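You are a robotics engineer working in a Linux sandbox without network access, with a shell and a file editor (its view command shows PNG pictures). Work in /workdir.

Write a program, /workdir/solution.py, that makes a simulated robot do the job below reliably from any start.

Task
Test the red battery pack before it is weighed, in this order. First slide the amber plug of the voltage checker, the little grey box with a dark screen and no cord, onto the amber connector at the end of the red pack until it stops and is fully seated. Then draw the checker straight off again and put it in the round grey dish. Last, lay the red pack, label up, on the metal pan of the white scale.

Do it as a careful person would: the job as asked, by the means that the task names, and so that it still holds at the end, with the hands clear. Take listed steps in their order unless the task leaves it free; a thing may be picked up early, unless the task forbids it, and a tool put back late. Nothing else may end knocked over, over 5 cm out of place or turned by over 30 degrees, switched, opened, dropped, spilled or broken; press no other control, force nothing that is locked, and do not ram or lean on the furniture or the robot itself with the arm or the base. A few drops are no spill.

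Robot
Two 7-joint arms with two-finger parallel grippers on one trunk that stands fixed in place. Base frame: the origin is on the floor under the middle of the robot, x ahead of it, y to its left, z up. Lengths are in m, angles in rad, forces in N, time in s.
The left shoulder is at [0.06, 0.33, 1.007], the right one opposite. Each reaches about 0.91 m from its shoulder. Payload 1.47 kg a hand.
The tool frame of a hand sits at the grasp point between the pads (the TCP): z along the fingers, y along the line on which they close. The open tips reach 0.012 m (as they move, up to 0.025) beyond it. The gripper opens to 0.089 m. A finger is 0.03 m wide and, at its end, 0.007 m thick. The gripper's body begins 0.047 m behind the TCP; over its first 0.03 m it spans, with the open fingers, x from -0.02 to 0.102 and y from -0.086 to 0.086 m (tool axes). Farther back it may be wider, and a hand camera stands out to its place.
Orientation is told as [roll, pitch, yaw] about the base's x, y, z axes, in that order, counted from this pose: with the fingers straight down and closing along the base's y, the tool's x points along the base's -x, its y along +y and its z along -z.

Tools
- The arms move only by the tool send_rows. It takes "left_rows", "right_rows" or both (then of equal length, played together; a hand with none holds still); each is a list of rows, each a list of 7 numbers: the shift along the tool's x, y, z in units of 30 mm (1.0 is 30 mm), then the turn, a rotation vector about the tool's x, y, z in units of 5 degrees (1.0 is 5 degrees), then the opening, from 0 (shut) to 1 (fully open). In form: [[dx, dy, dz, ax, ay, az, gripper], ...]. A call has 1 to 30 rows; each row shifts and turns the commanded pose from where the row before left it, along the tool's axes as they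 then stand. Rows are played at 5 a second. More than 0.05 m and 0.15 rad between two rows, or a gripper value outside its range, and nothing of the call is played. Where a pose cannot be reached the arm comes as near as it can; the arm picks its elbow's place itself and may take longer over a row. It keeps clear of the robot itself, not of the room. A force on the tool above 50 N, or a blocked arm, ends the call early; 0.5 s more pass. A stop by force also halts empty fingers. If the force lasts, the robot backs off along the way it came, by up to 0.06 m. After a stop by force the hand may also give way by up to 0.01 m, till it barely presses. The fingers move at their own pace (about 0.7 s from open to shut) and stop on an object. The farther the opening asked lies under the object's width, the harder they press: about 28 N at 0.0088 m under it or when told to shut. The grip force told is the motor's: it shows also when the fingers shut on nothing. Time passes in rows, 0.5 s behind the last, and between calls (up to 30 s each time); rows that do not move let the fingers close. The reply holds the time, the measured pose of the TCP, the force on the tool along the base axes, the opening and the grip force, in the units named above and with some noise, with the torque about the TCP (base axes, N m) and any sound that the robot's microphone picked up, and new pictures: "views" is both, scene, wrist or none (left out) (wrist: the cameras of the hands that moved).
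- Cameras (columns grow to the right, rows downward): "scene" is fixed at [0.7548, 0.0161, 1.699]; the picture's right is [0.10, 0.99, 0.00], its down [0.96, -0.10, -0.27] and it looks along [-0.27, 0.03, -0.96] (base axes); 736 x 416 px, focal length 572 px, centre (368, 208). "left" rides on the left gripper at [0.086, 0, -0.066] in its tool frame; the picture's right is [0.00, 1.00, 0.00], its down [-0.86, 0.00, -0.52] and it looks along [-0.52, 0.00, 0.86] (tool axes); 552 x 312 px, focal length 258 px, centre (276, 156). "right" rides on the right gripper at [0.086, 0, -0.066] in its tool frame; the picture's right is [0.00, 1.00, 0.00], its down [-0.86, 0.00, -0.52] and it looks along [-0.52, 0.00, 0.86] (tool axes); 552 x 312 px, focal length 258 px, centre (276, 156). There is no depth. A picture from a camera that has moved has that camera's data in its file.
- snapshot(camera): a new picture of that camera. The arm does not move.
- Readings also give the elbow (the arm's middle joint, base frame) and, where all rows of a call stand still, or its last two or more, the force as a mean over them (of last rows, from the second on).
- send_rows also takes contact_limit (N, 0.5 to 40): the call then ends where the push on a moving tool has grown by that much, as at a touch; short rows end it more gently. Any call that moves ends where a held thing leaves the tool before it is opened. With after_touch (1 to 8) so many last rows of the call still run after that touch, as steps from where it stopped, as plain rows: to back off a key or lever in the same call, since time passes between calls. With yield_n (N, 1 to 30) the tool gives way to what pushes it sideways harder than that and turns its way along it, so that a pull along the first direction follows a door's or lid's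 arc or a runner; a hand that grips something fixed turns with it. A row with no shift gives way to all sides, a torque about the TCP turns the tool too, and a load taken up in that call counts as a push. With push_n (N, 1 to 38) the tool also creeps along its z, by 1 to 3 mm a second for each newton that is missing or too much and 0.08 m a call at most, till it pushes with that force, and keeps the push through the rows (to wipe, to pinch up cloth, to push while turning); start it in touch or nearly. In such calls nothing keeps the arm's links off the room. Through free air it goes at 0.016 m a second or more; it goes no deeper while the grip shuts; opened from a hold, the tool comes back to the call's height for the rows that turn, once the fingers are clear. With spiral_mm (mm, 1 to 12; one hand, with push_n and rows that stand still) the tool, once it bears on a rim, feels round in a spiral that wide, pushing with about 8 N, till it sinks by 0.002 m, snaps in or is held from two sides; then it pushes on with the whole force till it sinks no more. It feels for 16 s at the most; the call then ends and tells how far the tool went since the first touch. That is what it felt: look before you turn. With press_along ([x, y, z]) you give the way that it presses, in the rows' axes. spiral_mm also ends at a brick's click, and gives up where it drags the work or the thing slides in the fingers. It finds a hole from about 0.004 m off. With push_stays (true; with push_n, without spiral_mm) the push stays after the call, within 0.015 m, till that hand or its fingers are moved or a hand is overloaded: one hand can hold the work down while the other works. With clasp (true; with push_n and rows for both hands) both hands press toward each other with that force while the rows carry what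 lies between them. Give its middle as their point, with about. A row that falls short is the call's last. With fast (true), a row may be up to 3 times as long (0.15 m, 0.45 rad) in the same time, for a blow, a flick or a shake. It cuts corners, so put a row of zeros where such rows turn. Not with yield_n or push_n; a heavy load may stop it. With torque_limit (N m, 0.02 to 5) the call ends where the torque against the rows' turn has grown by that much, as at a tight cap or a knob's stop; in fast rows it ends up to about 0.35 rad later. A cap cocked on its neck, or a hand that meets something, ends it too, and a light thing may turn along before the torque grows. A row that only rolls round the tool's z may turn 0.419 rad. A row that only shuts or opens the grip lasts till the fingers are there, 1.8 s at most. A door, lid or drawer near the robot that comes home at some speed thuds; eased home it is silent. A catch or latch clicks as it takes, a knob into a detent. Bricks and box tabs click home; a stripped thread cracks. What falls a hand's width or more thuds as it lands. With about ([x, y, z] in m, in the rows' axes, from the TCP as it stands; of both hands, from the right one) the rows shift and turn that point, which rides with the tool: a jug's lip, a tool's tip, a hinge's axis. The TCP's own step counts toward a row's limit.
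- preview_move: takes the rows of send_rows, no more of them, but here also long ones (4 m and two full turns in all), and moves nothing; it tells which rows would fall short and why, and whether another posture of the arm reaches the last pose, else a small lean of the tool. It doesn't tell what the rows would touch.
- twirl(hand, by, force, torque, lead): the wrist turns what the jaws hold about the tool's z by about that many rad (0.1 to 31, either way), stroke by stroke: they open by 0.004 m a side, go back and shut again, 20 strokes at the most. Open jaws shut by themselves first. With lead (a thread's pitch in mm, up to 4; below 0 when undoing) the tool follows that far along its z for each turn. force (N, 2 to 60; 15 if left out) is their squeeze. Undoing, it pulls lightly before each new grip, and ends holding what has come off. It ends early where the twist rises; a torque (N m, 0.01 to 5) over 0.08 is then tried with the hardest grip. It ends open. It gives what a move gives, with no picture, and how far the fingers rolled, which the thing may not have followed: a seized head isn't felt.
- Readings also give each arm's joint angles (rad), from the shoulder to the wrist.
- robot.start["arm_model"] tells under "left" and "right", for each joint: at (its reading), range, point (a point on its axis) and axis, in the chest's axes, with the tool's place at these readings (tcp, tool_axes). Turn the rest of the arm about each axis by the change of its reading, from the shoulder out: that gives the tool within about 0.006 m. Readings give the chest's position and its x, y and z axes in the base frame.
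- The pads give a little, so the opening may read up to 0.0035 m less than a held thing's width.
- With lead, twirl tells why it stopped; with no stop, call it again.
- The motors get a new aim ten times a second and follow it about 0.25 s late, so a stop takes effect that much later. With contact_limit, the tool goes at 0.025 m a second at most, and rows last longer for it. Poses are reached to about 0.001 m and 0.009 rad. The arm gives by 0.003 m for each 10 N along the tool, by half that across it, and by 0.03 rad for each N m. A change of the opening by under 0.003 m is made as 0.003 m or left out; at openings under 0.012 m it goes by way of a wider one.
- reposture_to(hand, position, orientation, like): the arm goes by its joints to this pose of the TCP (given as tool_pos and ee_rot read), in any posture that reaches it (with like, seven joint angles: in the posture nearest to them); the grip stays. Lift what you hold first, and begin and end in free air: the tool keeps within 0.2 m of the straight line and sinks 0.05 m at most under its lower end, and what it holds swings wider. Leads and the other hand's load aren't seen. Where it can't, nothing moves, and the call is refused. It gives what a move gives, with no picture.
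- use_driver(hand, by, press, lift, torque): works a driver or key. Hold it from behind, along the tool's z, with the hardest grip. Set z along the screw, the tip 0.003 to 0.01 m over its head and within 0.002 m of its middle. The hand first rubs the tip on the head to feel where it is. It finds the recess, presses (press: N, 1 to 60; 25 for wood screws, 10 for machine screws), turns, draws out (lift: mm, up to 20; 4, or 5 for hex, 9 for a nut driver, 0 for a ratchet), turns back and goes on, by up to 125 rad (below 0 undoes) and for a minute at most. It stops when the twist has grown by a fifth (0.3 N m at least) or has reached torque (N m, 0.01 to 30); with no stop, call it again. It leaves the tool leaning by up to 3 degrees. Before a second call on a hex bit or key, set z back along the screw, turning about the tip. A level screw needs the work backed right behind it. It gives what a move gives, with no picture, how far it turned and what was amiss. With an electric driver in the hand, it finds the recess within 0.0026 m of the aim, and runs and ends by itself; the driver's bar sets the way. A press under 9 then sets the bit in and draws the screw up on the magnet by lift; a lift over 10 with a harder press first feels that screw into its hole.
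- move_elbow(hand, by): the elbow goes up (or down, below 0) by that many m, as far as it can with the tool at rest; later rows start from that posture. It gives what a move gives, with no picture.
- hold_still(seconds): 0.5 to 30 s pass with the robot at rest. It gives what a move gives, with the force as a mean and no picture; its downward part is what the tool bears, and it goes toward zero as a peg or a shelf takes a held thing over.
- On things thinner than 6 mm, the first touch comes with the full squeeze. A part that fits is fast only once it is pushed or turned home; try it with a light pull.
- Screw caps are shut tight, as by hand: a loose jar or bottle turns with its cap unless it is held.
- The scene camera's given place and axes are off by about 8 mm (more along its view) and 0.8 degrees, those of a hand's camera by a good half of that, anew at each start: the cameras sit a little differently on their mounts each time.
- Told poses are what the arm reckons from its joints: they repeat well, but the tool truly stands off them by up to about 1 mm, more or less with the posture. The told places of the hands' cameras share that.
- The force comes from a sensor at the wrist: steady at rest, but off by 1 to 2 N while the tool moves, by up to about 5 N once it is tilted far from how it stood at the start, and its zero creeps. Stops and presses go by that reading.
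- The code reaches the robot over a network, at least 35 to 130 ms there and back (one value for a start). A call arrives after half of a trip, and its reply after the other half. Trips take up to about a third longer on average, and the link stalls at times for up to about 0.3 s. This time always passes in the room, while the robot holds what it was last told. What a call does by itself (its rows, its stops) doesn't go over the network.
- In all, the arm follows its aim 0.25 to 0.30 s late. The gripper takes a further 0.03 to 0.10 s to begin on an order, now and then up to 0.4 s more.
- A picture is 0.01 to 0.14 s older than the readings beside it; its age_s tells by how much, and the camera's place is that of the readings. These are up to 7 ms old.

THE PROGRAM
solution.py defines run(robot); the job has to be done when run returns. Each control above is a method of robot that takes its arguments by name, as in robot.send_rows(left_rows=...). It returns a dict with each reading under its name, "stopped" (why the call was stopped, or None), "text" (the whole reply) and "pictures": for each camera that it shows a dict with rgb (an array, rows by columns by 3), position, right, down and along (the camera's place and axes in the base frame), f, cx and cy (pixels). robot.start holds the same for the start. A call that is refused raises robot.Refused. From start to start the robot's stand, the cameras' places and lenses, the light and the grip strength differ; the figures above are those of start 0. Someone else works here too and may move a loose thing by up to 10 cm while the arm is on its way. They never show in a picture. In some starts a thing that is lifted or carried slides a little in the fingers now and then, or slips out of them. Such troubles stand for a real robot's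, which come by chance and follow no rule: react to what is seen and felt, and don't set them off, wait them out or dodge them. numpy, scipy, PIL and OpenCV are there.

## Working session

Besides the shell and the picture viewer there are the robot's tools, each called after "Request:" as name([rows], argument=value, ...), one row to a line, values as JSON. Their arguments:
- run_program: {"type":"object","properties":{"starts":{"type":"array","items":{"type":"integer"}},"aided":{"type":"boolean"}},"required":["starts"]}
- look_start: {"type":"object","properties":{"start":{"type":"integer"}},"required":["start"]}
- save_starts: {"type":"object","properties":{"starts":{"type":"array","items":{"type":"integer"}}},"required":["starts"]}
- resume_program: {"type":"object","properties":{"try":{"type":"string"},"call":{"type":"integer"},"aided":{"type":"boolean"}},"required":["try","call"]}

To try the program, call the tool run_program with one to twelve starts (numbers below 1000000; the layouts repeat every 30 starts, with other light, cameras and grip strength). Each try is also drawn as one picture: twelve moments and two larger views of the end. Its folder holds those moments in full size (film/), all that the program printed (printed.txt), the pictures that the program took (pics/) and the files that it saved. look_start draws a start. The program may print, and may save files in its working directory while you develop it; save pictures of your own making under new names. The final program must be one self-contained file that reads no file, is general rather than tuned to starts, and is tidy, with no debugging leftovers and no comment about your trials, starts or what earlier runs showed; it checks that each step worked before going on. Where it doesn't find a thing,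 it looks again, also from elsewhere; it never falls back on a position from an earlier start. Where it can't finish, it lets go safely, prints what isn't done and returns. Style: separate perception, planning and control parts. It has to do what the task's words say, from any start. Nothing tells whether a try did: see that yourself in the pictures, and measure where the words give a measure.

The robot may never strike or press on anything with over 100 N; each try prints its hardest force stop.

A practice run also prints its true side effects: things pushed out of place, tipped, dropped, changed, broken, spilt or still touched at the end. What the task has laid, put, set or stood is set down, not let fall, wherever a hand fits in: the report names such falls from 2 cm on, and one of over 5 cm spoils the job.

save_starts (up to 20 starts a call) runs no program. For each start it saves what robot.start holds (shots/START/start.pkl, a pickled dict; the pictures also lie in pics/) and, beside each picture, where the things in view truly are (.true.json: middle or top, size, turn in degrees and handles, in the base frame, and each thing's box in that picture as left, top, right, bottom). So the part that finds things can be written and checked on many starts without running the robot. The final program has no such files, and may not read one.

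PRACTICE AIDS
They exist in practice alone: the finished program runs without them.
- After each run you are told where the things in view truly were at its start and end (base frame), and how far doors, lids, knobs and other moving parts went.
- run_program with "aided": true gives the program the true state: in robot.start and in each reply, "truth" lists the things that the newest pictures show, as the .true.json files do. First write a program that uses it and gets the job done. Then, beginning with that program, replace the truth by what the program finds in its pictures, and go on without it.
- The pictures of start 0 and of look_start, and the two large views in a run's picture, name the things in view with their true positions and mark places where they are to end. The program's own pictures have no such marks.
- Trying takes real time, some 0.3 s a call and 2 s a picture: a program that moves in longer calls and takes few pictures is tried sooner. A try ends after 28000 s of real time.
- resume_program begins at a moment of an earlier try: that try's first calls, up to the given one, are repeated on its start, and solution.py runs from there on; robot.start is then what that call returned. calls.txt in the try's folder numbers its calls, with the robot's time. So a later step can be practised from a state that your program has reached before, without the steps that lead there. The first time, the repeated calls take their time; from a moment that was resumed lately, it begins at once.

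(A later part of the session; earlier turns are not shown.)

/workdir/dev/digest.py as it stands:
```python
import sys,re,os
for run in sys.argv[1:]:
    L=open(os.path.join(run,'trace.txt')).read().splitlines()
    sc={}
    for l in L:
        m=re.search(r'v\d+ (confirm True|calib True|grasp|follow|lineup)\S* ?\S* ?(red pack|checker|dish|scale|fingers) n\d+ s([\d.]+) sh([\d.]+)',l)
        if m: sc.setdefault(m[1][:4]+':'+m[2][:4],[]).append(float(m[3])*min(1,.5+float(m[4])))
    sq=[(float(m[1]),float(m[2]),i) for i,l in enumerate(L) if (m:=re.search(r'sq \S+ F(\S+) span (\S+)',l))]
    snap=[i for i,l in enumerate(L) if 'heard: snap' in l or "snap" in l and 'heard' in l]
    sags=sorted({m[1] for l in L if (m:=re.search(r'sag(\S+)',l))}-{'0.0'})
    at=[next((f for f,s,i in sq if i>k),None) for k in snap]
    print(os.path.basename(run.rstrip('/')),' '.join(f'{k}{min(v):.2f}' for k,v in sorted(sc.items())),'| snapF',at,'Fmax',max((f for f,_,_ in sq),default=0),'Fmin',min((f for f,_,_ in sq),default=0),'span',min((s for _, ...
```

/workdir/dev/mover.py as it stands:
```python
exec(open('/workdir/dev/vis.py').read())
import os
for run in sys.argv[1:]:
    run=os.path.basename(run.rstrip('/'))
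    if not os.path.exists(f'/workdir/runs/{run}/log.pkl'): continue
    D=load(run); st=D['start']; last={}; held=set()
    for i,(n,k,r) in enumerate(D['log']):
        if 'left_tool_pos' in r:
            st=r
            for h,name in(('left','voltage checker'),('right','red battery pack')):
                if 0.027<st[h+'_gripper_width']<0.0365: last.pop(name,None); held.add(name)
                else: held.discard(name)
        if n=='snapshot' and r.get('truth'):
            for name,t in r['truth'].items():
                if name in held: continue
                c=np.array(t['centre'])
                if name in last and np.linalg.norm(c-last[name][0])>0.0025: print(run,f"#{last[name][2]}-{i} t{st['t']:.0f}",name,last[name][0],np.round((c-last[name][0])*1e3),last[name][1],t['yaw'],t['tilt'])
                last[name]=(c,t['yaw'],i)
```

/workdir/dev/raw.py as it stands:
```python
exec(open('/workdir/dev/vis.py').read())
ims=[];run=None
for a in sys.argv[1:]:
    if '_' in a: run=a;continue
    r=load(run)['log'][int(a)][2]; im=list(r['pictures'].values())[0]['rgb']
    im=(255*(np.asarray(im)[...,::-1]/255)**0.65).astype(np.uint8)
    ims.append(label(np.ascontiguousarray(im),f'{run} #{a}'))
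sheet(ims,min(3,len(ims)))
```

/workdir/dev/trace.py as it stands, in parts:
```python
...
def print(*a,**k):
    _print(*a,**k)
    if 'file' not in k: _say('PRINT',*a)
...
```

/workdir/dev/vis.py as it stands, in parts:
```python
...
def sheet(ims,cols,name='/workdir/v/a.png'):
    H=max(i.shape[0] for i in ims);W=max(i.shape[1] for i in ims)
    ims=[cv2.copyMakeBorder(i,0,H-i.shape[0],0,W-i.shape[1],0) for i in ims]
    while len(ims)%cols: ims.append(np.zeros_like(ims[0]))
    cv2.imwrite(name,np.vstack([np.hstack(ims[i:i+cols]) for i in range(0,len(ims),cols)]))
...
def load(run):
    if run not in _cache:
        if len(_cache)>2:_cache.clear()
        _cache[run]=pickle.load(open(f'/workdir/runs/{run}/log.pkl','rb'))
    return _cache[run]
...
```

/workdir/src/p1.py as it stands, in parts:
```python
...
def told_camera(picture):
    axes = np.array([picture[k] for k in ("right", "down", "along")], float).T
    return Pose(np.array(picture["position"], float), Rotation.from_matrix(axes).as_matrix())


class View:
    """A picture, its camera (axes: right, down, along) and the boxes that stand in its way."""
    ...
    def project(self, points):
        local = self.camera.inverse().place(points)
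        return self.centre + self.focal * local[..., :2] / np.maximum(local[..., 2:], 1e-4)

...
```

Request:
run_program(starts=[101,12,13,14,15,16,17,18,19,20], aided=true)

```text
start 101: the program ran to its end; ended at 181 s after 147 calls; force stops 0; side effects: none; picture: runs/016_start101/film.png
truly, at the start (base frame, m): red battery pack middle [0.711, -0.1, 0.76], turned -90.0 degrees; voltage checker middle [0.621, 0.07, 0.756], turned -90.0 degrees; grey parts dish middle [0.59, 0.17, 0.76], turned -90.0 degrees; scale pan top [0.664, -0.31, 0.78], turned -90.0 degrees; scale power button middle [0.572, -0.265, 0.772], slid to -0.0 (shut 0.0, open 0.002); tare button middle [0.572, -0.355, 0.772], slid to -0.0 (shut 0.0, open 0.002); bench scale middle [0.64, -0.31, 0.761], turned -90.0 degrees; scale pan middle [0.664, -0.31, 0.778], slid to 0.0001 (shut -0.001, open 0.004)
truly, at the end (base frame, m): red battery pack middle [0.664, -0.311, 0.791], turned -179.0 degrees; voltage checker middle [0.592, 0.169, 0.758], turned 180.0 degrees; grey parts dish middle [0.59, 0.17, 0.76], turned -90.0 degrees; scale pan top [0.664, -0.31, 0.78], turned -90.0 degrees; tare button middle [0.572, -0.355, 0.772], slid to -0.0 (shut 0.0, open 0.002); scale power button middle [0.572, -0.265, 0.772], slid to -0.0 (shut 0.0, open 0.002); bench scale middle [0.64, -0.31, 0.761], turned -90.0 degrees; scale pan middle [0.664, -0.31, 0.778], slid to 0.0003 (shut -0.001, open 0.004)
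truly, parts that move: scale power button slides from 0 (shut) to 2 (open) mm: -0 at the start, -0 to -0 on the way, -0 at the end; tare button slides from 0 (shut) to 2 (open) mm: -0 at the start, -0 to -0 on the way, -0 at the end; scale pan slides from -1 (shut) to 4 (open) mm: 0.1 at the start, 0.1 to 0.4 on the way, 0.3 at the end; motor bell turns from 0 (shut) to 360 (open) degrees: 0 at the start, 0 to 0 on the way, 0 at the end; motor bell turns from 0 (shut) to 360 (open) degrees: 0 at the start, 0 to 0 on the way, 0 at the end; motor bell turns from 0 (shut) to 360 (open) degrees: 0 at the start, 0 to 0 on the way, 0 at the end; pliers handle turns from 0 (shut) to 35 (open) degrees: -0 at the start, -0 to -0 on the way, -0 at the end
Done: the pack is tested and on the pan, and the checker is in the dish.

start 12: the program ran to its end; ended at 186 s after 164 calls; force stops 0; side effects: none; picture: runs/016_start12/film.png
truly, at the start (base frame, m): red battery pack middle [0.711, -0.05, 0.76], turned -90.0 degrees; voltage checker middle [0.621, 0.12, 0.756], turned -90.0 degrees; grey parts dish middle [0.59, 0.22, 0.76], turned -90.0 degrees; scale pan top [0.664, -0.26, 0.78], turned -90.0 degrees; scale power button middle [0.572, -0.215, 0.772], slid to -0.0 (shut 0.0, open 0.002); tare button middle [0.572, -0.305, 0.772], slid to -0.0 (shut 0.0, open 0.002); bench scale middle [0.64, -0.26, 0.761], turned -90.0 degrees; scale pan middle [0.664, -0.26, 0.778], slid to 0.0001 (shut -0.001, open 0.004)
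truly, at the end (base frame, m): red battery pack middle [0.665, -0.26, 0.791], turned -179.0 degrees; voltage checker middle [0.59, 0.219, 0.758], turned -179.0 degrees; grey parts dish middle [0.591, 0.22, 0.76], turned -90.0 degrees; scale pan top [0.664, -0.26, 0.78], turned -90.0 degrees; tare button middle [0.572, -0.305, 0.772], slid to -0.0 (shut 0.0, open 0.002); scale power button middle [0.572, -0.215, 0.772], slid to -0.0 (shut 0.0, open 0.002); bench scale middle [0.64, -0.26, 0.761], turned -90.0 degrees; scale pan middle [0.664, -0.26, 0.778], slid to 0.0003 (shut -0.001, open 0.004)
truly, parts that move: scale power button slides from 0 (shut) to 2 (open) mm: -0 at the start, -0 to -0 on the way, -0 at the end; tare button slides from 0 (shut) to 2 (open) mm: -0 at the start, -0 to -0 on the way, -0 at the end; scale pan slides from -1 (shut) to 4 (open) mm: 0.1 at the start, 0.1 to 0.5 on the way, 0.3 at the end; motor bell turns from 0 (shut) to 360 (open) degrees: 0 at the start, 0 to 0 on the way, 0 at the end; motor bell turns from 0 (shut) to 360 (open) degrees: 0 at the start, 0 to 0 on the way, 0 at the end; motor bell turns from 0 (shut) to 360 (open) degrees: 0 at the start, 0 to 0 on the way, 0 at the end; pliers handle turns from 0 (shut) to 35 (open) degrees: -0 at the start, -0 to -0 on the way, -0 at the end
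Done: the pack is tested and on the pan, and the checker is in the dish.

start 13: the program ran to its end; ended at 286 s after 240 calls; force stops 0; side effects: none; picture: runs/016_start13/film.png
truly, at the start (base frame, m): red battery pack middle [0.711, -0.1, 0.76], turned -90.0 degrees; voltage checker middle [0.621, 0.07, 0.756], turned -90.0 degrees; grey parts dish middle [0.59, 0.17, 0.76], turned -90.0 degrees; scale pan top [0.664, -0.31, 0.78], turned -90.0 degrees; scale power button middle [0.572, -0.265, 0.772], slid to -0.0 (shut 0.0, open 0.002); tare button middle [0.572, -0.355, 0.772], slid to -0.0 (shut 0.0, open 0.002); bench scale middle [0.64, -0.31, 0.761], turned -90.0 degrees; scale pan middle [0.664, -0.31, 0.778], slid to 0.0001 (shut -0.001, open 0.004)
truly, at the end (base frame, m): red battery pack middle [0.666, -0.309, 0.791], turned 150.0 degrees; voltage checker middle [0.59, 0.167, 0.758], turned 178.0 degrees; grey parts dish middle [0.59, 0.17, 0.76], turned -90.0 degrees; scale pan top [0.664, -0.31, 0.78], turned -90.0 degrees; tare button middle [0.572, -0.355, 0.772], slid to -0.0 (shut 0.0, open 0.002); scale power button middle [0.572, -0.265, 0.772], slid to -0.0 (shut 0.0, open 0.002); bench scale middle [0.64, -0.31, 0.761], turned -90.0 degrees; scale pan middle [0.664, -0.31, 0.778], slid to 0.0003 (shut -0.001, open 0.004); roll stick middle [0.645, 0.702, 0.816], turned to -0.0 degrees (shut -25.0, open 25.0)
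truly, parts that move: scale power button slides from 0 (shut) to 2 (open) mm: -0 at the start, -0 to -0 on the way, -0 at the end; tare button slides from 0 (shut) to 2 (open) mm: -0 at the start, -0 to -0 on the way, -0 at the end; scale pan slides from -1 (shut) to 4 (open) mm: 0.1 at the start, 0.1 to 0.4 on the way, 0.3 at the end; roll stick turns from -25 (shut) to 25 (open) degrees: -0 at the start, -0 to -0 on the way, -0 at the end; motor bell turns from 0 (shut) to 360 (open) degrees: 0 at the start, 0 to 0 on the way, 0 at the end; motor bell turns from 0 (shut) to 360 (open) degrees: 0 at the start, 0 to 0 on the way, 0 at the end; motor bell turns from 0 (shut) to 360 (open) degrees: 0 at the start, 0 to 0 on the way, 0 at the end; pliers handle turns from 0 (shut) to 35 (open) degrees: -0 at the start, -0 to -0 on the way, -0 at the end
Setback: the red pack slipped out of the fingers
Setback: the red pack slipped out of the fingers
Setback: the red pack slipped out of the fingers
Done: the pack is tested and on the pan, and the checker is in the dish.

start 14: the program ran to its end; ended at 174 s after 151 calls; force stops 0; side effects: none; picture: runs/016_start14/film.png
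truly, at the start (base frame, m): red battery pack middle [0.711, -0.05, 0.76], turned -90.0 degrees; voltage checker middle [0.621, 0.12, 0.756], turned -90.0 degrees; grey parts dish middle [0.59, 0.22, 0.76], turned -90.0 degrees; scale pan top [0.664, -0.26, 0.78], turned -90.0 degrees; scale power button middle [0.572, -0.215, 0.772], slid to -0.0 (shut 0.0, open 0.002); tare button middle [0.572, -0.305, 0.772], slid to -0.0 (shut 0.0, open 0.002); bench scale middle [0.64, -0.26, 0.761], turned -90.0 degrees; scale pan middle [0.664, -0.26, 0.778], slid to 0.0001 (shut -0.001, open 0.004)
truly, at the end (base frame, m): red battery pack middle [0.665, -0.261, 0.791], turned -180.0 degrees; voltage checker middle [0.59, 0.219, 0.758], turned -180.0 degrees; grey parts dish middle [0.591, 0.22, 0.76], turned -90.0 degrees; scale pan top [0.664, -0.26, 0.78], turned -90.0 degrees; tare button middle [0.572, -0.305, 0.772], slid to -0.0 (shut 0.0, open 0.002); scale power button middle [0.572, -0.215, 0.772], slid to -0.0 (shut 0.0, open 0.002); bench scale middle [0.64, -0.26, 0.761], turned -90.0 degrees; scale pan middle [0.664, -0.26, 0.778], slid to 0.0003 (shut -0.001, open 0.004)
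truly, parts that move: scale power button slides from 0 (shut) to 2 (open) mm: -0 at the start, -0 to -0 on the way, -0 at the end; tare button slides from 0 (shut) to 2 (open) mm: -0 at the start, -0 to -0 on the way, -0 at the end; scale pan slides from -1 (shut) to 4 (open) mm: 0.1 at the start, 0.1 to 0.3 on the way, 0.3 at the end; motor bell turns from 0 (shut) to 360 (open) degrees: 0 at the start, 0 to 0 on the way, 0 at the end; motor bell turns from 0 (shut) to 360 (open) degrees: 0 at the start, 0 to 0 on the way, 0 at the end; motor bell turns from 0 (shut) to 360 (open) degrees: 0 at the start, 0 to 0 on the way, 0 at the end; pliers handle turns from 0 (shut) to 35 (open) degrees: -0 at the start, -0 to -0 on the way, -0 at the end
Done: the pack is tested and on the pan, and the checker is in the dish.

start 15: the program ran to its end; ended at 177 s after 154 calls; force stops 0; side effects: none; picture: runs/016_start15/film.png
truly, at the start (base frame, m): red battery pack middle [0.711, -0.1, 0.76], turned -90.0 degrees; voltage checker middle [0.621, 0.07, 0.756], turned -90.0 degrees; grey parts dish middle [0.59, 0.17, 0.76], turned -90.0 degrees; scale pan top [0.664, -0.31, 0.78], turned -90.0 degrees; scale power button middle [0.572, -0.265, 0.772], slid to -0.0 (shut 0.0, open 0.002); tare button middle [0.572, -0.355, 0.772], slid to -0.0 (shut 0.0, open 0.002); bench scale middle [0.64, -0.31, 0.761], turned -90.0 degrees; scale pan middle [0.664, -0.31, 0.778], slid to 0.0001 (shut -0.001, open 0.004)
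truly, at the end (base frame, m): red battery pack middle [0.665, -0.311, 0.791], turned -180.0 degrees; voltage checker middle [0.594, 0.179, 0.758], turned -180.0 degrees; grey parts dish middle [0.594, 0.18, 0.76], turned -91.0 degrees; scale pan top [0.664, -0.31, 0.78], turned -90.0 degrees; tare button middle [0.572, -0.355, 0.772], slid to -0.0 (shut 0.0, open 0.002); scale power button middle [0.572, -0.265, 0.772], slid to -0.0 (shut 0.0, open 0.002); bench scale middle [0.64, -0.31, 0.761], turned -90.0 degrees; scale pan middle [0.664, -0.31, 0.778], slid to 0.0003 (shut -0.001, open 0.004); roll stick middle [0.645, 0.702, 0.816], turned to -0.0 degrees (shut -25.0, open 25.0)
truly, parts that move: scale power button slides from 0 (shut) to 2 (open) mm: -0 at the start, -0 to -0 on the way, -0 at the end; tare button slides from 0 (shut) to 2 (open) mm: -0 at the start, -0 to -0 on the way, -0 at the end; scale pan slides from -1 (shut) to 4 (open) mm: 0.1 at the start, 0.1 to 0.4 on the way, 0.3 at the end; roll stick turns from -25 (shut) to 25 (open) degrees: -0 at the start, -0 to -0 on the way, -0 at the end; motor bell turns from 0 (shut) to 360 (open) degrees: 0 at the start, 0 to 0 on the way, 0 at the end; pliers handle turns from 0 (shut) to 35 (open) degrees: -0 at the start, -0 to -0 on the way, -0 at the end
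Done: the pack is tested and on the pan, and the checker is in the dish.

start 16: the program ran to its end; ended at 164 s after 145 calls; force stops 0; side effects: none; picture: runs/016_start16/film.png
truly, at the start (base frame, m): red battery pack middle [0.711, -0.05, 0.76], turned -90.0 degrees; voltage checker middle [0.621, 0.12, 0.756], turned -90.0 degrees; grey parts dish middle [0.59, 0.22, 0.76], turned -90.0 degrees; scale pan top [0.664, -0.26, 0.78], turned -90.0 degrees; scale power button middle [0.572, -0.215, 0.772], slid to -0.0 (shut 0.0, open 0.002); tare button middle [0.572, -0.305, 0.772], slid to -0.0 (shut 0.0, open 0.002); bench scale middle [0.64, -0.26, 0.761], turned -90.0 degrees; scale pan middle [0.664, -0.26, 0.778], slid to 0.0001 (shut -0.001, open 0.004)
truly, at the end (base frame, m): red battery pack middle [0.665, -0.259, 0.791], turned 180.0 degrees; voltage checker middle [0.591, 0.219, 0.758], turned 179.0 degrees; grey parts dish middle [0.59, 0.22, 0.76], turned -90.0 degrees; scale pan top [0.664, -0.26, 0.78], turned -90.0 degrees; tare button middle [0.572, -0.305, 0.772], slid to -0.0 (shut 0.0, open 0.002); scale power button middle [0.572, -0.215, 0.772], slid to -0.0 (shut 0.0, open 0.002); bench scale middle [0.64, -0.26, 0.761], turned -90.0 degrees; scale pan middle [0.664, -0.26, 0.778], slid to 0.0003 (shut -0.001, open 0.004)
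truly, parts that move: scale power button slides from 0 (shut) to 2 (open) mm: -0 at the start, -0 to -0 on the way, -0 at the end; tare button slides from 0 (shut) to 2 (open) mm: -0 at the start, -0 to -0 on the way, -0 at the end; scale pan slides from -1 (shut) to 4 (open) mm: 0.1 at the start, 0.1 to 0.4 on the way, 0.3 at the end; motor bell turns from 0 (shut) to 360 (open) degrees: 0 at the start, 0 to 0 on the way, 0 at the end; motor bell turns from 0 (shut) to 360 (open) degrees: 0 at the start, 0 to 0 on the way, 0 at the end; motor bell turns from 0 (shut) to 360 (open) degrees: 0 at the start, 0 to 0 on the way, 0 at the end; pliers handle turns from 0 (shut) to 35 (open) degrees: -0 at the start, -0 to -0 on the way, -0 at the end
Done: the pack is tested and on the pan, and the checker is in the dish.

start 17: the program ran to its end; ended at 164 s after 149 calls; force stops 0; side effects: none; picture: runs/016_start17/film.png
truly, at the start (base frame, m): red battery pack middle [0.711, -0.05, 0.76], turned -90.0 degrees; voltage checker middle [0.621, 0.12, 0.756], turned -90.0 degrees; grey parts dish middle [0.59, 0.22, 0.76], turned -90.0 degrees; scale pan top [0.664, -0.26, 0.78], turned -90.0 degrees; scale power button middle [0.572, -0.215, 0.772], slid to -0.0 (shut 0.0, open 0.002); tare button middle [0.572, -0.305, 0.772], slid to -0.0 (shut 0.0, open 0.002); bench scale middle [0.64, -0.26, 0.761], turned -90.0 degrees; scale pan middle [0.664, -0.26, 0.778], slid to 0.0001 (shut -0.001, open 0.004)
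truly, at the end (base frame, m): red battery pack middle [0.665, -0.261, 0.791], turned -180.0 degrees; voltage checker middle [0.59, 0.219, 0.758], turned 180.0 degrees; grey parts dish middle [0.59, 0.22, 0.76], turned -90.0 degrees; scale pan top [0.664, -0.26, 0.78], turned -90.0 degrees; tare button middle [0.572, -0.305, 0.772], slid to -0.0 (shut 0.0, open 0.002); scale power button middle [0.572, -0.215, 0.772], slid to -0.0 (shut 0.0, open 0.002); bench scale middle [0.64, -0.26, 0.761], turned -90.0 degrees; scale pan middle [0.664, -0.26, 0.778], slid to 0.0003 (shut -0.001, open 0.004)
truly, parts that move: scale power button slides from 0 (shut) to 2 (open) mm: -0 at the start, -0 to -0 on the way, -0 at the end; tare button slides from 0 (shut) to 2 (open) mm: -0 at the start, -0 to -0 on the way, -0 at the end; scale pan slides from -1 (shut) to 4 (open) mm: 0.1 at the start, 0.1 to 0.4 on the way, 0.3 at the end; motor bell turns from 0 (shut) to 360 (open) degrees: 0 at the start, 0 to 0 on the way, 0 at the end; pliers handle turns from 0 (shut) to 35 (open) degrees: -0 at the start, -0 to -0 on the way, -0 at the end
Done: the pack is tested and on the pan, and the checker is in the dish.

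start 18: the program ran to its end; ended at 186 s after 164 calls; force stops 0; side effects: none; picture: runs/016_start18/film.png
truly, at the start (base frame, m): red battery pack middle [0.711, -0.05, 0.76], turned -90.0 degrees; voltage checker middle [0.621, 0.12, 0.756], turned -90.0 degrees; grey parts dish middle [0.59, 0.22, 0.76], turned -90.0 degrees; scale pan top [0.664, -0.26, 0.78], turned -90.0 degrees; scale power button middle [0.572, -0.215, 0.772], slid to -0.0 (shut 0.0, open 0.002); tare button middle [0.572, -0.305, 0.772], slid to -0.0 (shut 0.0, open 0.002); bench scale middle [0.64, -0.26, 0.761], turned -90.0 degrees; scale pan middle [0.664, -0.26, 0.778], slid to 0.0001 (shut -0.001, open 0.004)
truly, at the end (base frame, m): red battery pack middle [0.664, -0.261, 0.791], turned 179.0 degrees; voltage checker middle [0.591, 0.218, 0.758], turned 179.0 degrees; grey parts dish middle [0.59, 0.22, 0.76], turned -90.0 degrees; scale pan top [0.664, -0.26, 0.78], turned -90.0 degrees; tare button middle [0.572, -0.305, 0.772], slid to -0.0 (shut 0.0, open 0.002); scale power button middle [0.572, -0.215, 0.772], slid to -0.0 (shut 0.0, open 0.002); bench scale middle [0.64, -0.26, 0.761], turned -90.0 degrees; scale pan middle [0.664, -0.26, 0.778], slid to 0.0003 (shut -0.001, open 0.004)
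truly, parts that move: scale power button slides from 0 (shut) to 2 (open) mm: -0 at the start, -0 to -0 on the way, -0 at the end; tare button slides from 0 (shut) to 2 (open) mm: -0 at the start, -0 to -0 on the way, -0 at the end; scale pan slides from -1 (shut) to 4 (open) mm: 0.1 at the start, 0.1 to 0.5 on the way, 0.3 at the end; motor bell turns from 0 (shut) to 360 (open) degrees: 0 at the start, 0 to 0 on the way, 0 at the end; pliers handle turns from 0 (shut) to 35 (open) degrees: -0 at the start, -0 to -0 on the way, -0 at the end
Done: the pack is tested and on the pan, and the checker is in the dish.

start 19: the program ran to its end; ended at 164 s after 148 calls; force stops 0; side effects: none; picture: runs/016_start19/film.png
truly, at the start (base frame, m): red battery pack middle [0.711, -0.05, 0.76], turned -90.0 degrees; voltage checker middle [0.621, 0.12, 0.756], turned -90.0 degrees; grey parts dish middle [0.59, 0.22, 0.76], turned -90.0 degrees; scale pan top [0.664, -0.26, 0.78], turned -90.0 degrees; scale power button middle [0.572, -0.215, 0.772], slid to -0.0 (shut 0.0, open 0.002); tare button middle [0.572, -0.305, 0.772], slid to -0.0 (shut 0.0, open 0.002); scale pan middle [0.664, -0.26, 0.778], slid to 0.0001 (shut -0.001, open 0.004); bench scale middle [0.64, -0.26, 0.761], turned -90.0 degrees; motor bell middle [0.936, -0.17, 0.925], turned to 0.0 degrees (shut 0.0, open 360.0)
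truly, at the end (base frame, m): red battery pack middle [0.663, -0.262, 0.791], turned -180.0 degrees; voltage checker middle [0.591, 0.218, 0.758], turned -180.0 degrees; grey parts dish middle [0.591, 0.22, 0.76], turned -90.0 degrees; scale pan top [0.664, -0.26, 0.78], turned -90.0 degrees; tare button middle [0.572, -0.305, 0.772], slid to -0.0 (shut 0.0, open 0.002); scale power button middle [0.572, -0.215, 0.772], slid to -0.0 (shut 0.0, open 0.002); bench scale middle [0.64, -0.26, 0.761], turned -90.0 degrees; scale pan middle [0.664, -0.26, 0.778], slid to 0.0003 (shut -0.001, open 0.004); roll stick middle [0.645, 0.752, 0.816], turned to -0.0 degrees (shut -25.0, open 25.0)
truly, parts that move: scale power button slides from 0 (shut) to 2 (open) mm: -0 at the start, -0 to -0 on the way, -0 at the end; tare button slides from 0 (shut) to 2 (open) mm: -0 at the start, -0 to -0 on the way, -0 at the end; scale pan slides from -1 (shut) to 4 (open) mm: 0.1 at the start, 0.1 to 0.4 on the way, 0.3 at the end; motor bell turns from 0 (shut) to 360 (open) degrees: 0 at the start, 0 to 0 on the way, 0 at the end; roll stick turns from -25 (shut) to 25 (open) degrees: -0 at the start, -0 to -0 on the way, -0 at the end; motor bell turns from 0 (shut) to 360 (open) degrees: 0 at the start, 0 to 0 on the way, 0 at the end; motor bell turns from 0 (shut) to 360 (open) degrees: 0 at the start, 0 to 0 on the way, 0 at the end; pliers handle turns from 0 (shut) to 35 (open) degrees: -0 at the start, -0 to -0 on the way, -0 at the end
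Done: the pack is tested and on the pan, and the checker is in the dish.

start 20: the program ran to its end; ended at 163 s after 147 calls; force stops 0; side effects: none; picture: runs/016_start20/film.png
truly, at the start (base frame, m): red battery pack middle [0.711, -0.05, 0.76], turned -90.0 degrees; voltage checker middle [0.621, 0.12, 0.756], turned -90.0 degrees; grey parts dish middle [0.59, 0.22, 0.76], turned -90.0 degrees; scale pan top [0.664, -0.26, 0.78], turned -90.0 degrees; scale power button middle [0.572, -0.215, 0.772], slid to -0.0 (shut 0.0, open 0.002); tare button middle [0.572, -0.305, 0.772], slid to -0.0 (shut 0.0, open 0.002); bench scale middle [0.64, -0.26, 0.761], turned -90.0 degrees; scale pan middle [0.664, -0.26, 0.778], slid to 0.0001 (shut -0.001, open 0.004)
truly, at the end (base frame, m): red battery pack middle [0.664, -0.261, 0.791], turned 180.0 degrees; voltage checker middle [0.59, 0.221, 0.758], turned 180.0 degrees; grey parts dish middle [0.59, 0.22, 0.76], turned -90.0 degrees; scale pan top [0.664, -0.26, 0.78], turned -90.0 degrees; tare button middle [0.572, -0.305, 0.772], slid to -0.0 (shut 0.0, open 0.002); scale power button middle [0.572, -0.215, 0.772], slid to -0.0 (shut 0.0, open 0.002); bench scale middle [0.64, -0.26, 0.761], turned -90.0 degrees; scale pan middle [0.664, -0.26, 0.778], slid to 0.0003 (shut -0.001, open 0.004)
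truly, parts that move: scale power button slides from 0 (shut) to 2 (open) mm: -0 at the start, -0 to -0 on the way, -0 at the end; tare button slides from 0 (shut) to 2 (open) mm: -0 at the start, -0 to -0 on the way, -0 at the end; scale pan slides from -1 (shut) to 4 (open) mm: 0.1 at the start, 0.1 to 0.4 on the way, 0.3 at the end; motor bell turns from 0 (shut) to 360 (open) degrees: 0 at the start, 0 to 0 on the way, 0 at the end; pliers handle turns from 0 (shut) to 35 (open) degrees: -0 at the start, -0 to -0 on the way, -0 at the end
Done: the pack is tested and on the pan, and the checker is in the dish.
```

```bash
cd /workdir; python dev/mover.py runs/016*; python dev/digest.py runs/016* | sed 's/cali:fing//; s/conf://g; s/foll:/f/g; s/gras:/g/g'; grep -v " sq " runs/016_start13/trace.txt | cut -c1-230 | grep -B4 -A1 "Setback" ; grep -A12 "Setback" runs/016_start13/trace.txt | grep "confirm.*red pack" | cut -c1-200; echo; grep -v " sq " runs/016_start15/trace.txt | cut -c1-180 | grep -A16 "deliver checker"
```

```text
016_start12 #15-19 t29 voltage checker [0.621 0.12  0.756] [-46. -77.   0.] -90.0 -91.0 90
016_start12 #19-22 t31 voltage checker [0.575 0.043 0.756] [-4. -6.  0.] -91.0 -91.0 90
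016_start15 #15-19 t30 voltage checker [0.621 0.07  0.756] [-60.  31.   0.] -90.0 -89.0 90
016_start15 #22-26 t38 grey parts dish [0.59 0.17 0.76] [ -3. -12.  25.] -90.0 -78.0 60
016_start15 #26-28 t39 grey parts dish [0.587 0.158 0.785] [  6.  22. -25.] -78.0 -91.0 0
016_start18 #19-23 t34 voltage checker [0.621 0.12  0.756] [ 54. -73.   0.] -90.0 -103.0 90
016_start19 #28-38 t54 red battery pack [ 0.711 -0.05   0.76 ] [-71. -12.   0.] -90.0 -89.0 90
016_start101 0.93 chec0.66 dish0.58 red 0.77 scal0.72 fchec0.72 fred 0.54 gchec0.76 gred 0.69 line:red 0.69 | snapF [16.4] Fmax 21.8 Fmin -5.7 span 88.8 ['0.319'] sags ['18.4', '2.4'] false 0
016_start12 0.90 chec0.73 dish0.64 red 0.73 scal0.68 fchec0.59 fred 0.70 gchec0.79 gred 0.65 line:red 0.61 | snapF [16.1] Fmax 21.5 Fmin -5.0 span 87.4 ['0.275'] sags [] false 2
016_start13 0.98 chec0.62 dish0.60 red 0.54 scal0.69 fchec0.64 fred 0.61 gchec0.69 gred 0.55 line:red 0.58 | snapF [17.2] Fmax 21.8 Fmin -6.1 span 87.1 ['0.236'] sags ['2.4'] false 0
016_start14 0.95 chec0.70 dish0.63 red 0.72 scal0.74 fchec0.69 fred 0.71 gchec0.79 gred 0.68 line:red 0.68 | snapF [18.0] Fmax 22.5 Fmin -7.5 span 87.7 ['0.267'] sags [] false 0
016_start15 0.88 chec0.73 dish0.65 red 0.81 scal0.74 fchec0.59 fred 0.70 gchec0.70 gred 0.71 line:red 0.67 | snapF [17.4] Fmax 22.6 Fmin -5.9 span 88.4 ['0.238'] sags [] false 2
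016_start16 0.95 chec0.67 dish0.60 red 0.76 scal0.75 fchec0.70 fred 0.74 gchec0.71 gred 0.72 line:red 0.75 | snapF [15.5] Fmax 20.8 Fmin -5.4 span 88.8 ['0.23'] sags [] false 0
016_start17 0.83 chec0.68 dish0.59 red 0.73 scal0.81 fchec0.60 fred 0.75 gchec0.68 gred 0.75 line:red 0.41 | snapF [17.3] Fmax 22.0 Fmin -5.2 span 85.1 ['0.286'] sags [] false 0
016_start18 0.97 chec0.72 dish0.57 red 0.75 scal0.74 fchec0.63 fred 0.73 gchec0.67 gred 0.71 line:red 0.72 | snapF [16.1] Fmax 21.0 Fmin -8.0 span 89.4 ['0.258'] sags ['4.8'] false 2
016_start19 0.87 chec0.69 dish0.68 red 0.66 scal0.73 fchec0.74 fred 0.68 gchec0.81 gred 0.67 line:red 0.73 | snapF [16.6] Fmax 20.6 Fmin -8.9 span 85.7 ['0.264'] sags ['4.6', '4.7'] false 1
016_start20 0.91 chec0.69 dish0.52 red 0.71 scal0.70 fchec0.63 fred 0.66 gchec0.67 gred 0.64 line:red 0.66 | snapF [16.8] Fmax 21.7 Fmin -6.5 span 87.2 ['0.302'] sags [] false 0
 153.5 # 128 deliver red pack scale
 153.5 # 128 carry red pack (664.5 -313.3 780.5 h89.2 p0.0 r0.0)
 156.6     v36 follow sag0.0 red pack n30 s0.63 sh0.73 (623.6 -135.0 792.3 h89.2 p0.8 r0.1) d (0.0 0.1 0.4 h0.0 p1.0 r-0.0) err [-2.3 -1.5  1.2] tilt90 yaw179.0
 158.3   # 132 send_rows stopped: stopped in row 5 (right hand): the held thing left the tool; the commanded pose is now the measured one heard: thud
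 158.3 PRINT Setback: the red pack slipped out of the fingers
 158.3 # 132 clear_hands
--
 191.4     v42 confirm True red pack n1 s0.74 sh1.00 (610.2 -150.9 750.5 h57.4 p-0.0 r-0.0) d (0.1 -0.3 -0.0 h-0.1 p-0.0 r-0.0) err [-0.8  1.7  0.5] tilt90 yaw147.0
 192.8     v43 grasp red pack n1 s0.84 sh0.77 (610.3 -150.8 750.2 h57.1 p-0.6 r0.0) d (0.1 0.1 -0.3 h-0.4 p-0.6 r0.0) err [-0.8  1.8  0.2] tilt90 yaw147.0
 192.8 # 161 carry red pack (661.6 -312.5 780.5 h57.5 p0.0 r0.0)
 194.3   # 162 send_rows stopped: stopped in row 4 (right hand): the held thing left the tool; the commanded pose is now the measured one heard: None
 194.3 PRINT Setback: the red pack slipped out of the fingers
 194.3 # 162 clear_hands
--
 226.8     v49 confirm True red pack n1 s0.74 sh1.00 (611.4 -150.7 750.5 h60.3 p-0.0 r-0.0) d (0.4 -0.1 -0.0 h-0.3 p-0.0 r-0.0) err [-0.9  2.1  0.5] tilt90 yaw150.0
 228.0     v50 grasp red pack n1 s0.81 sh0.77 (611.0 -150.4 750.0 h60.4 p-0.8 r0.0) d (0.1 0.1 -0.5 h-0.4 p-0.8 r0.0) err [-0.3  2.4  0.1] tilt90 yaw151.0
 228.0 # 191 carry red pack (662.0 -312.2 780.5 h60.8 p0.0 r0.0)
 231.2   # 193 send_rows stopped: stopped in row 4 (right hand): the held thing left the tool; the commanded pose is now the measured one heard: None
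 231.2 PRINT Setback: the red pack slipped out of the fingers
 231.2 # 193 clear_hands
 174.3     v38 confirm True red pack n21 s0.77 sh1.00 (610.8 -150.5 750.5 h57.5 p0.0 r0.0) d (-0.1 -0.0 -0.0 h-0.1 p0.0 r0.0) err [-0.2  2.1  0.5] tilt90 yaw147.0
 209.3     v45 confirm True red pack n21 s0.76 sh1.00 (611.7 -150.3 750.5 h60.4 p0.0 r-0.0) d (-0.1 -0.1 -0.0 h-0.1 p0.0 r-0.0) err [-0.6  2.4  0.5] tilt90 yaw150.0
 246.7     v52 confirm True red pack n21 s0.79 sh1.00 (626.2 -196.8 750.5 h60.8 p-0.0 r-0.0) d (-0.1 -0.0 -0.0 h0.0 p-0.0 r-0.0) err [-0.1  2.   0.5] tilt90 yaw150.0

 129.9 # 112 deliver checker dish
 129.9 # 112 carry checker (590.6 173.7 752.1 h-90.1 p0.0 r0.0)
 133.2     v32 follow sag0.0 checker n30 s0.79 sh0.73 (600.2 104.8 781.4 h-89.6 p-0.3 r-0.1) d (-0.1 -0.1 0.0 h0.2 p-0.7 r-0.0) err [ 0.3 -0.2 -0.6] tilt90 yaw180.0
 135.1     v33 follow sag0.0 checker n30 s0.81 sh0.73 (590.5 173.6 780.4 h-89.6 p0.1 r-0.1) d (-0.0 -0.2 0.1 h0.2 p-0.3 r-0.0) err [ 0.6 -0.4 -0.6] tilt90 yaw180.0
 135.1     v34 confirm False dish n1 s0.36 sh0.67 (591.7 173.7 750.1 h0.0 p-0.0 r-0.0) d (1.1 3.3 -0.0 h0.0 p-0.0 r-0.0) err [-1.3 -6.3  0.1] tilt0 yaw-91.0
 135.1     v35 confirm True dish n6 s0.65 sh0.71 (593.4 181.4 750.1 h-0.0 p-0.0 r0.0) d (-0.0 0.0 -0.0 h0.0 p-0.0 r0.0) err [0.4 1.4 0.1] tilt0 yaw-91.0
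 135.1 # 118 carry checker (593.4 184.7 752.1 h-90.0 p0.0 r0.0)
 136.7     v36 follow sag0.0 checker n30 s0.78 sh0.73 (593.1 184.7 781.7 h-89.6 p0.5 r0.2) d (-0.0 -0.1 2.1 h0.2 p-0.3 r-0.0) err [ 0.2 -0.3 -0.4] tilt90 yaw-180.0
 136.7     v37 confirm True dish n1 s0.69 sh0.65 (593.4 181.1 750.1 h-0.0 p0.0 r0.0) d (0.0 -0.3 0.0 h-0.0 p0.0 r0.0) err [0.4 1.1 0.1] tilt0 yaw-91.0
 136.7 # 121 set_down checker 0.7521069420759565
 141.1   # 122 send_rows stopped: stopped in row 18 (left hand): the force on the tool changed by as much as was asked; the commanded pose now lies on the row's line, as far along 
 144.7 # 125 locate dish [0.5934 0.1811 0.7501]
 149.4     v38 confirm True dish n6 s0.69 sh1.00 (594.2 180.4 750.1 h-0.0 p0.0 r-0.0) d (0.0 -0.0 0.0 h0.0 p0.0 r-0.0) err [0.2 0.4 0.1] tilt0 yaw-91.0
 149.4 # 128 locate checker [0.5942 0.1804 0.7501]
 150.8     v39 confirm True checker n21 s0.73 sh1.00 (594.5 184.3 752.1 h-89.7 p-0.0 r0.0) d (-0.0 -0.1 0.0 h-0.0 p-0.0 r0.0) err [0.5 0.3 0.1] tilt90 yaw-180.0
 153.2 # 132 deliver red pack scale
 153.2 # 132 carry red pack (664.0 -316.2 780.1 h90.3 p0.0 r0.0)
```

```bash
cd /workdir; grep -v " sq " runs/016_start15/trace.txt | cut -c1-200 | awk '$1>26 && $1<46'; python - <<'EOF'
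import pickle
D=pickle.load(open('/workdir/runs/016_start15/log.pkl','rb'))
for i in range(18,32):
    n,k,r=D['log'][i]; print(i,n,*[r.get(x) for x in('t','left_tool_pos','left_ee_rot','left_gripper_width','left_contact_force','heard')] if n=='send_rows' else '')
EOF
python dev/raw.py 016_start15 22 26 28
```

```text
  27.1 # 17 plug_in
  27.1 # 17 shift checker (610.6 41.3 750.1 h-90.0 p0.0 r0.0)
  27.1 # 18 try_pick checker (180, 0)
  30.4     v6 confirm False checker n1 s0.03 sh1.00 (615.7 70.7 750.1 h1.3 p-0.0 r-0.0) d (-1.2 0.0 -0.0 h1.4 p-0.0 r-0.0) err [ 59.7 -30.2   0.1] tilt90 yaw-89.0
  30.4     v7 confirm True checker n21 s0.83 sh1.00 (557.0 102.0 750.1 h1.8 p-0.0 r-0.0) d (0.9 -0.1 -0.0 h-0.2 p-0.0 r-0.0) err [1.  1.1 0.1] tilt90 yaw-89.0
  30.4 # 21 try_pick checker (180, 0)
  32.5     v8 confirm True checker n1 s0.82 sh1.00 (557.0 102.1 750.1 h1.4 p0.0 r0.0) d (0.1 0.2 -0.0 h-0.3 p0.0 r0.0) err [1.  1.2 0.1] tilt90 yaw-89.0
  37.6     v9 confirm True checker n1 s0.77 sh1.00 (556.7 101.9 750.1 h1.7 p0.0 r-0.0) d (-0.4 -0.3 0.0 h0.3 p0.0 r-0.0) err [0.7 1.  0.1] tilt90 yaw-89.0
  38.7     v10 grasp checker n1 s0.82 sh0.73 (556.7 102.1 750.2 h1.6 p-0.0 r0.0) d (-0.0 0.1 0.1 h0.1 p-0.0 r0.0) err [0.7 1.2 0.2] tilt90 yaw-89.0
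  38.7 # 29 carry checker (610.6 41.3 750.1 h-90.0 p0.0 r0.0)
  42.4     v11 follow sag0.0 checker n30 s0.92 sh0.72 (584.0 71.5 781.2 h-44.0 p-0.3 r0.2) d (-0.0 0.0 3.9 h0.1 p-0.3 r-0.0) err [0.6 1.  0.2] tilt90 yaw-134.0
  44.8     v12 follow sag0.0 checker n30 s0.80 sh0.70 (611.0 41.8 781.1 h-89.8 p-0.2 r0.0) d (-0.2 -0.0 -0.3 h-0.0 p-0.2 r0.0) err [1.  0.8 0.1] tilt90 yaw-180.0
  44.8 # 34 set_down checker 0.7501069420759565
18 send_rows 30.4 [0.6203, 0.071, 0.8152] [-0.007, 0.004, 3.142] 0.0888 [0.6, 0.6, -0.1] None
19 snapshot
20 preview_move
21 send_rows 32.5 [0.5603, 0.1025, 0.818] [0.002, 0.0, -3.115] 0.0888 [0.3, 0.0, -0.4] None
22 snapshot
23 send_rows 33.8 [0.5604, 0.1022, 0.8181] [0.002, 0.0, -3.115] 0.0483 [0.4, 0.0, 0.0] None
24 send_rows 34.8 [0.5603, 0.1021, 0.8172] [0.002, 0.0, -3.115] 0.0483 [0.5, 0.1, 0.2] None
25 send_rows 37.6 [0.5594, 0.1021, 0.7772] [0.002, -0.002, -3.115] 0.0483 [0.3, 0.2, 0.2] None
26 snapshot
27 send_rows 38.7 [0.5594, 0.1021, 0.7774] [0.002, 0.0, -3.115] 0.0321 [0.5, 0.2, 0.2] None
28 snapshot
29 send_rows 40.2 [0.5603, 0.1024, 0.8085] [-0.002, -0.005, -3.115] 0.0321 [0.1, 0.1, -0.2] None
30 send_rows 42.4 [0.5858, 0.0694, 0.8085] [-0.002, 0.0, 2.37] 0.0321 [0.3, 0.1, -0.2] None
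31 snapshot
```

View /workdir/v/a.png

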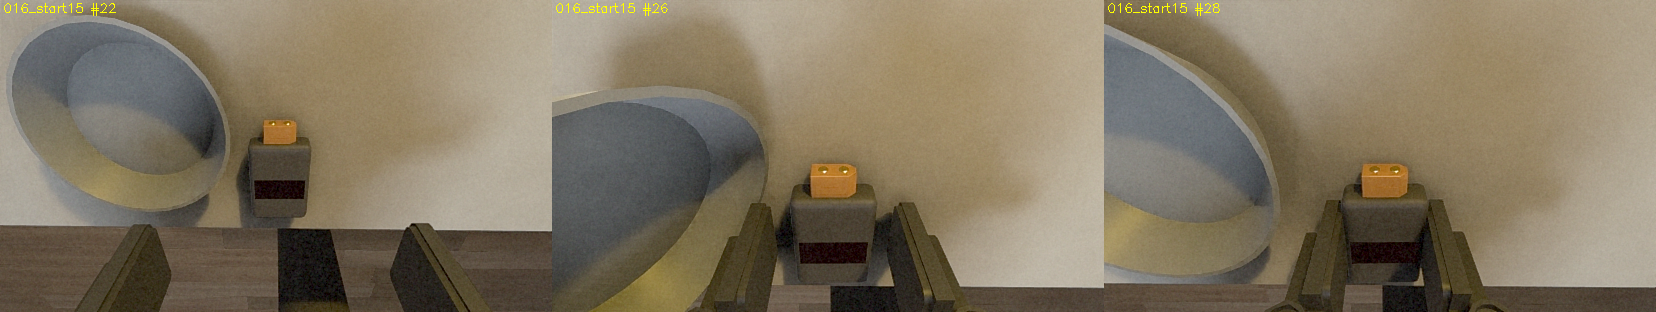

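```bash
cd /workdir; cat > dev/t13.py <<'EOF'
exec(open('/workdir/dev/vis.py').read())
ims=[]
for run in('016_start12','016_start13','014_start6'):
    D=load(run); pic=[r['pictures']['scene'] for n,k,r in D['log'] if n=='snapshot' and 'scene' in r['pictures']][0]
    T=[r['truth'] for n,k,r in D['log'] if n=='snapshot'][0]
    v=View(pic,told_camera(pic)); y0=T['red battery pack']['centre'][1]
    xs=np.arange(1.0,0.48,-0.001); ys=np.arange(0.3,-0.22,-0.001)+y0
    P=np.stack(np.broadcast_arrays(xs[:,None],ys[None,:],0.75),-1)
    im=cv2.remap(np.asarray(pic['rgb'])[...,::-1].copy(),v.project(P).astype(np.float32),None,cv2.INTER_CUBIC)
    for n in('red battery pack','voltage checker'):
        c=T[n]['centre']; cv2.circle(im,(int((ys[0]-c[1])*1e3),int((1-c[0])*1e3)),100,(0,255,0),1)
    ims.append(im[:520,:520])
sheet(ims,3)
EOF
python dev/t13.py; python - <<'EOF'
import json,glob
for s in(12,):
    f=glob.glob(f'/workdir/shots/{s}/**/*scene*.true.json',recursive=True)[0]; T=json.load(open(f)); T=T if isinstance(T,list) else T.get('things') or list(T.values())[0]
    for t in T: print(t['name'],t.get('centre'),t.get('size'))
EOF
```

```text
red battery pack [0.711, -0.05, 0.76] [0.034, 0.021, 0.083]
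voltage checker [0.621, 0.12, 0.756] [0.032, 0.013, 0.058]
grey parts dish [0.59, 0.22, 0.76] [0.092, 0.088, 0.02]
scale pan None [0.12, 0.12]
scale power button [0.572, -0.215, 0.772] None
tare button [0.572, -0.305, 0.772] None
bench scale [0.64, -0.26, 0.761] [0.13, 0.18, 0.022]
scale pan [0.664, -0.26, 0.778] None
```

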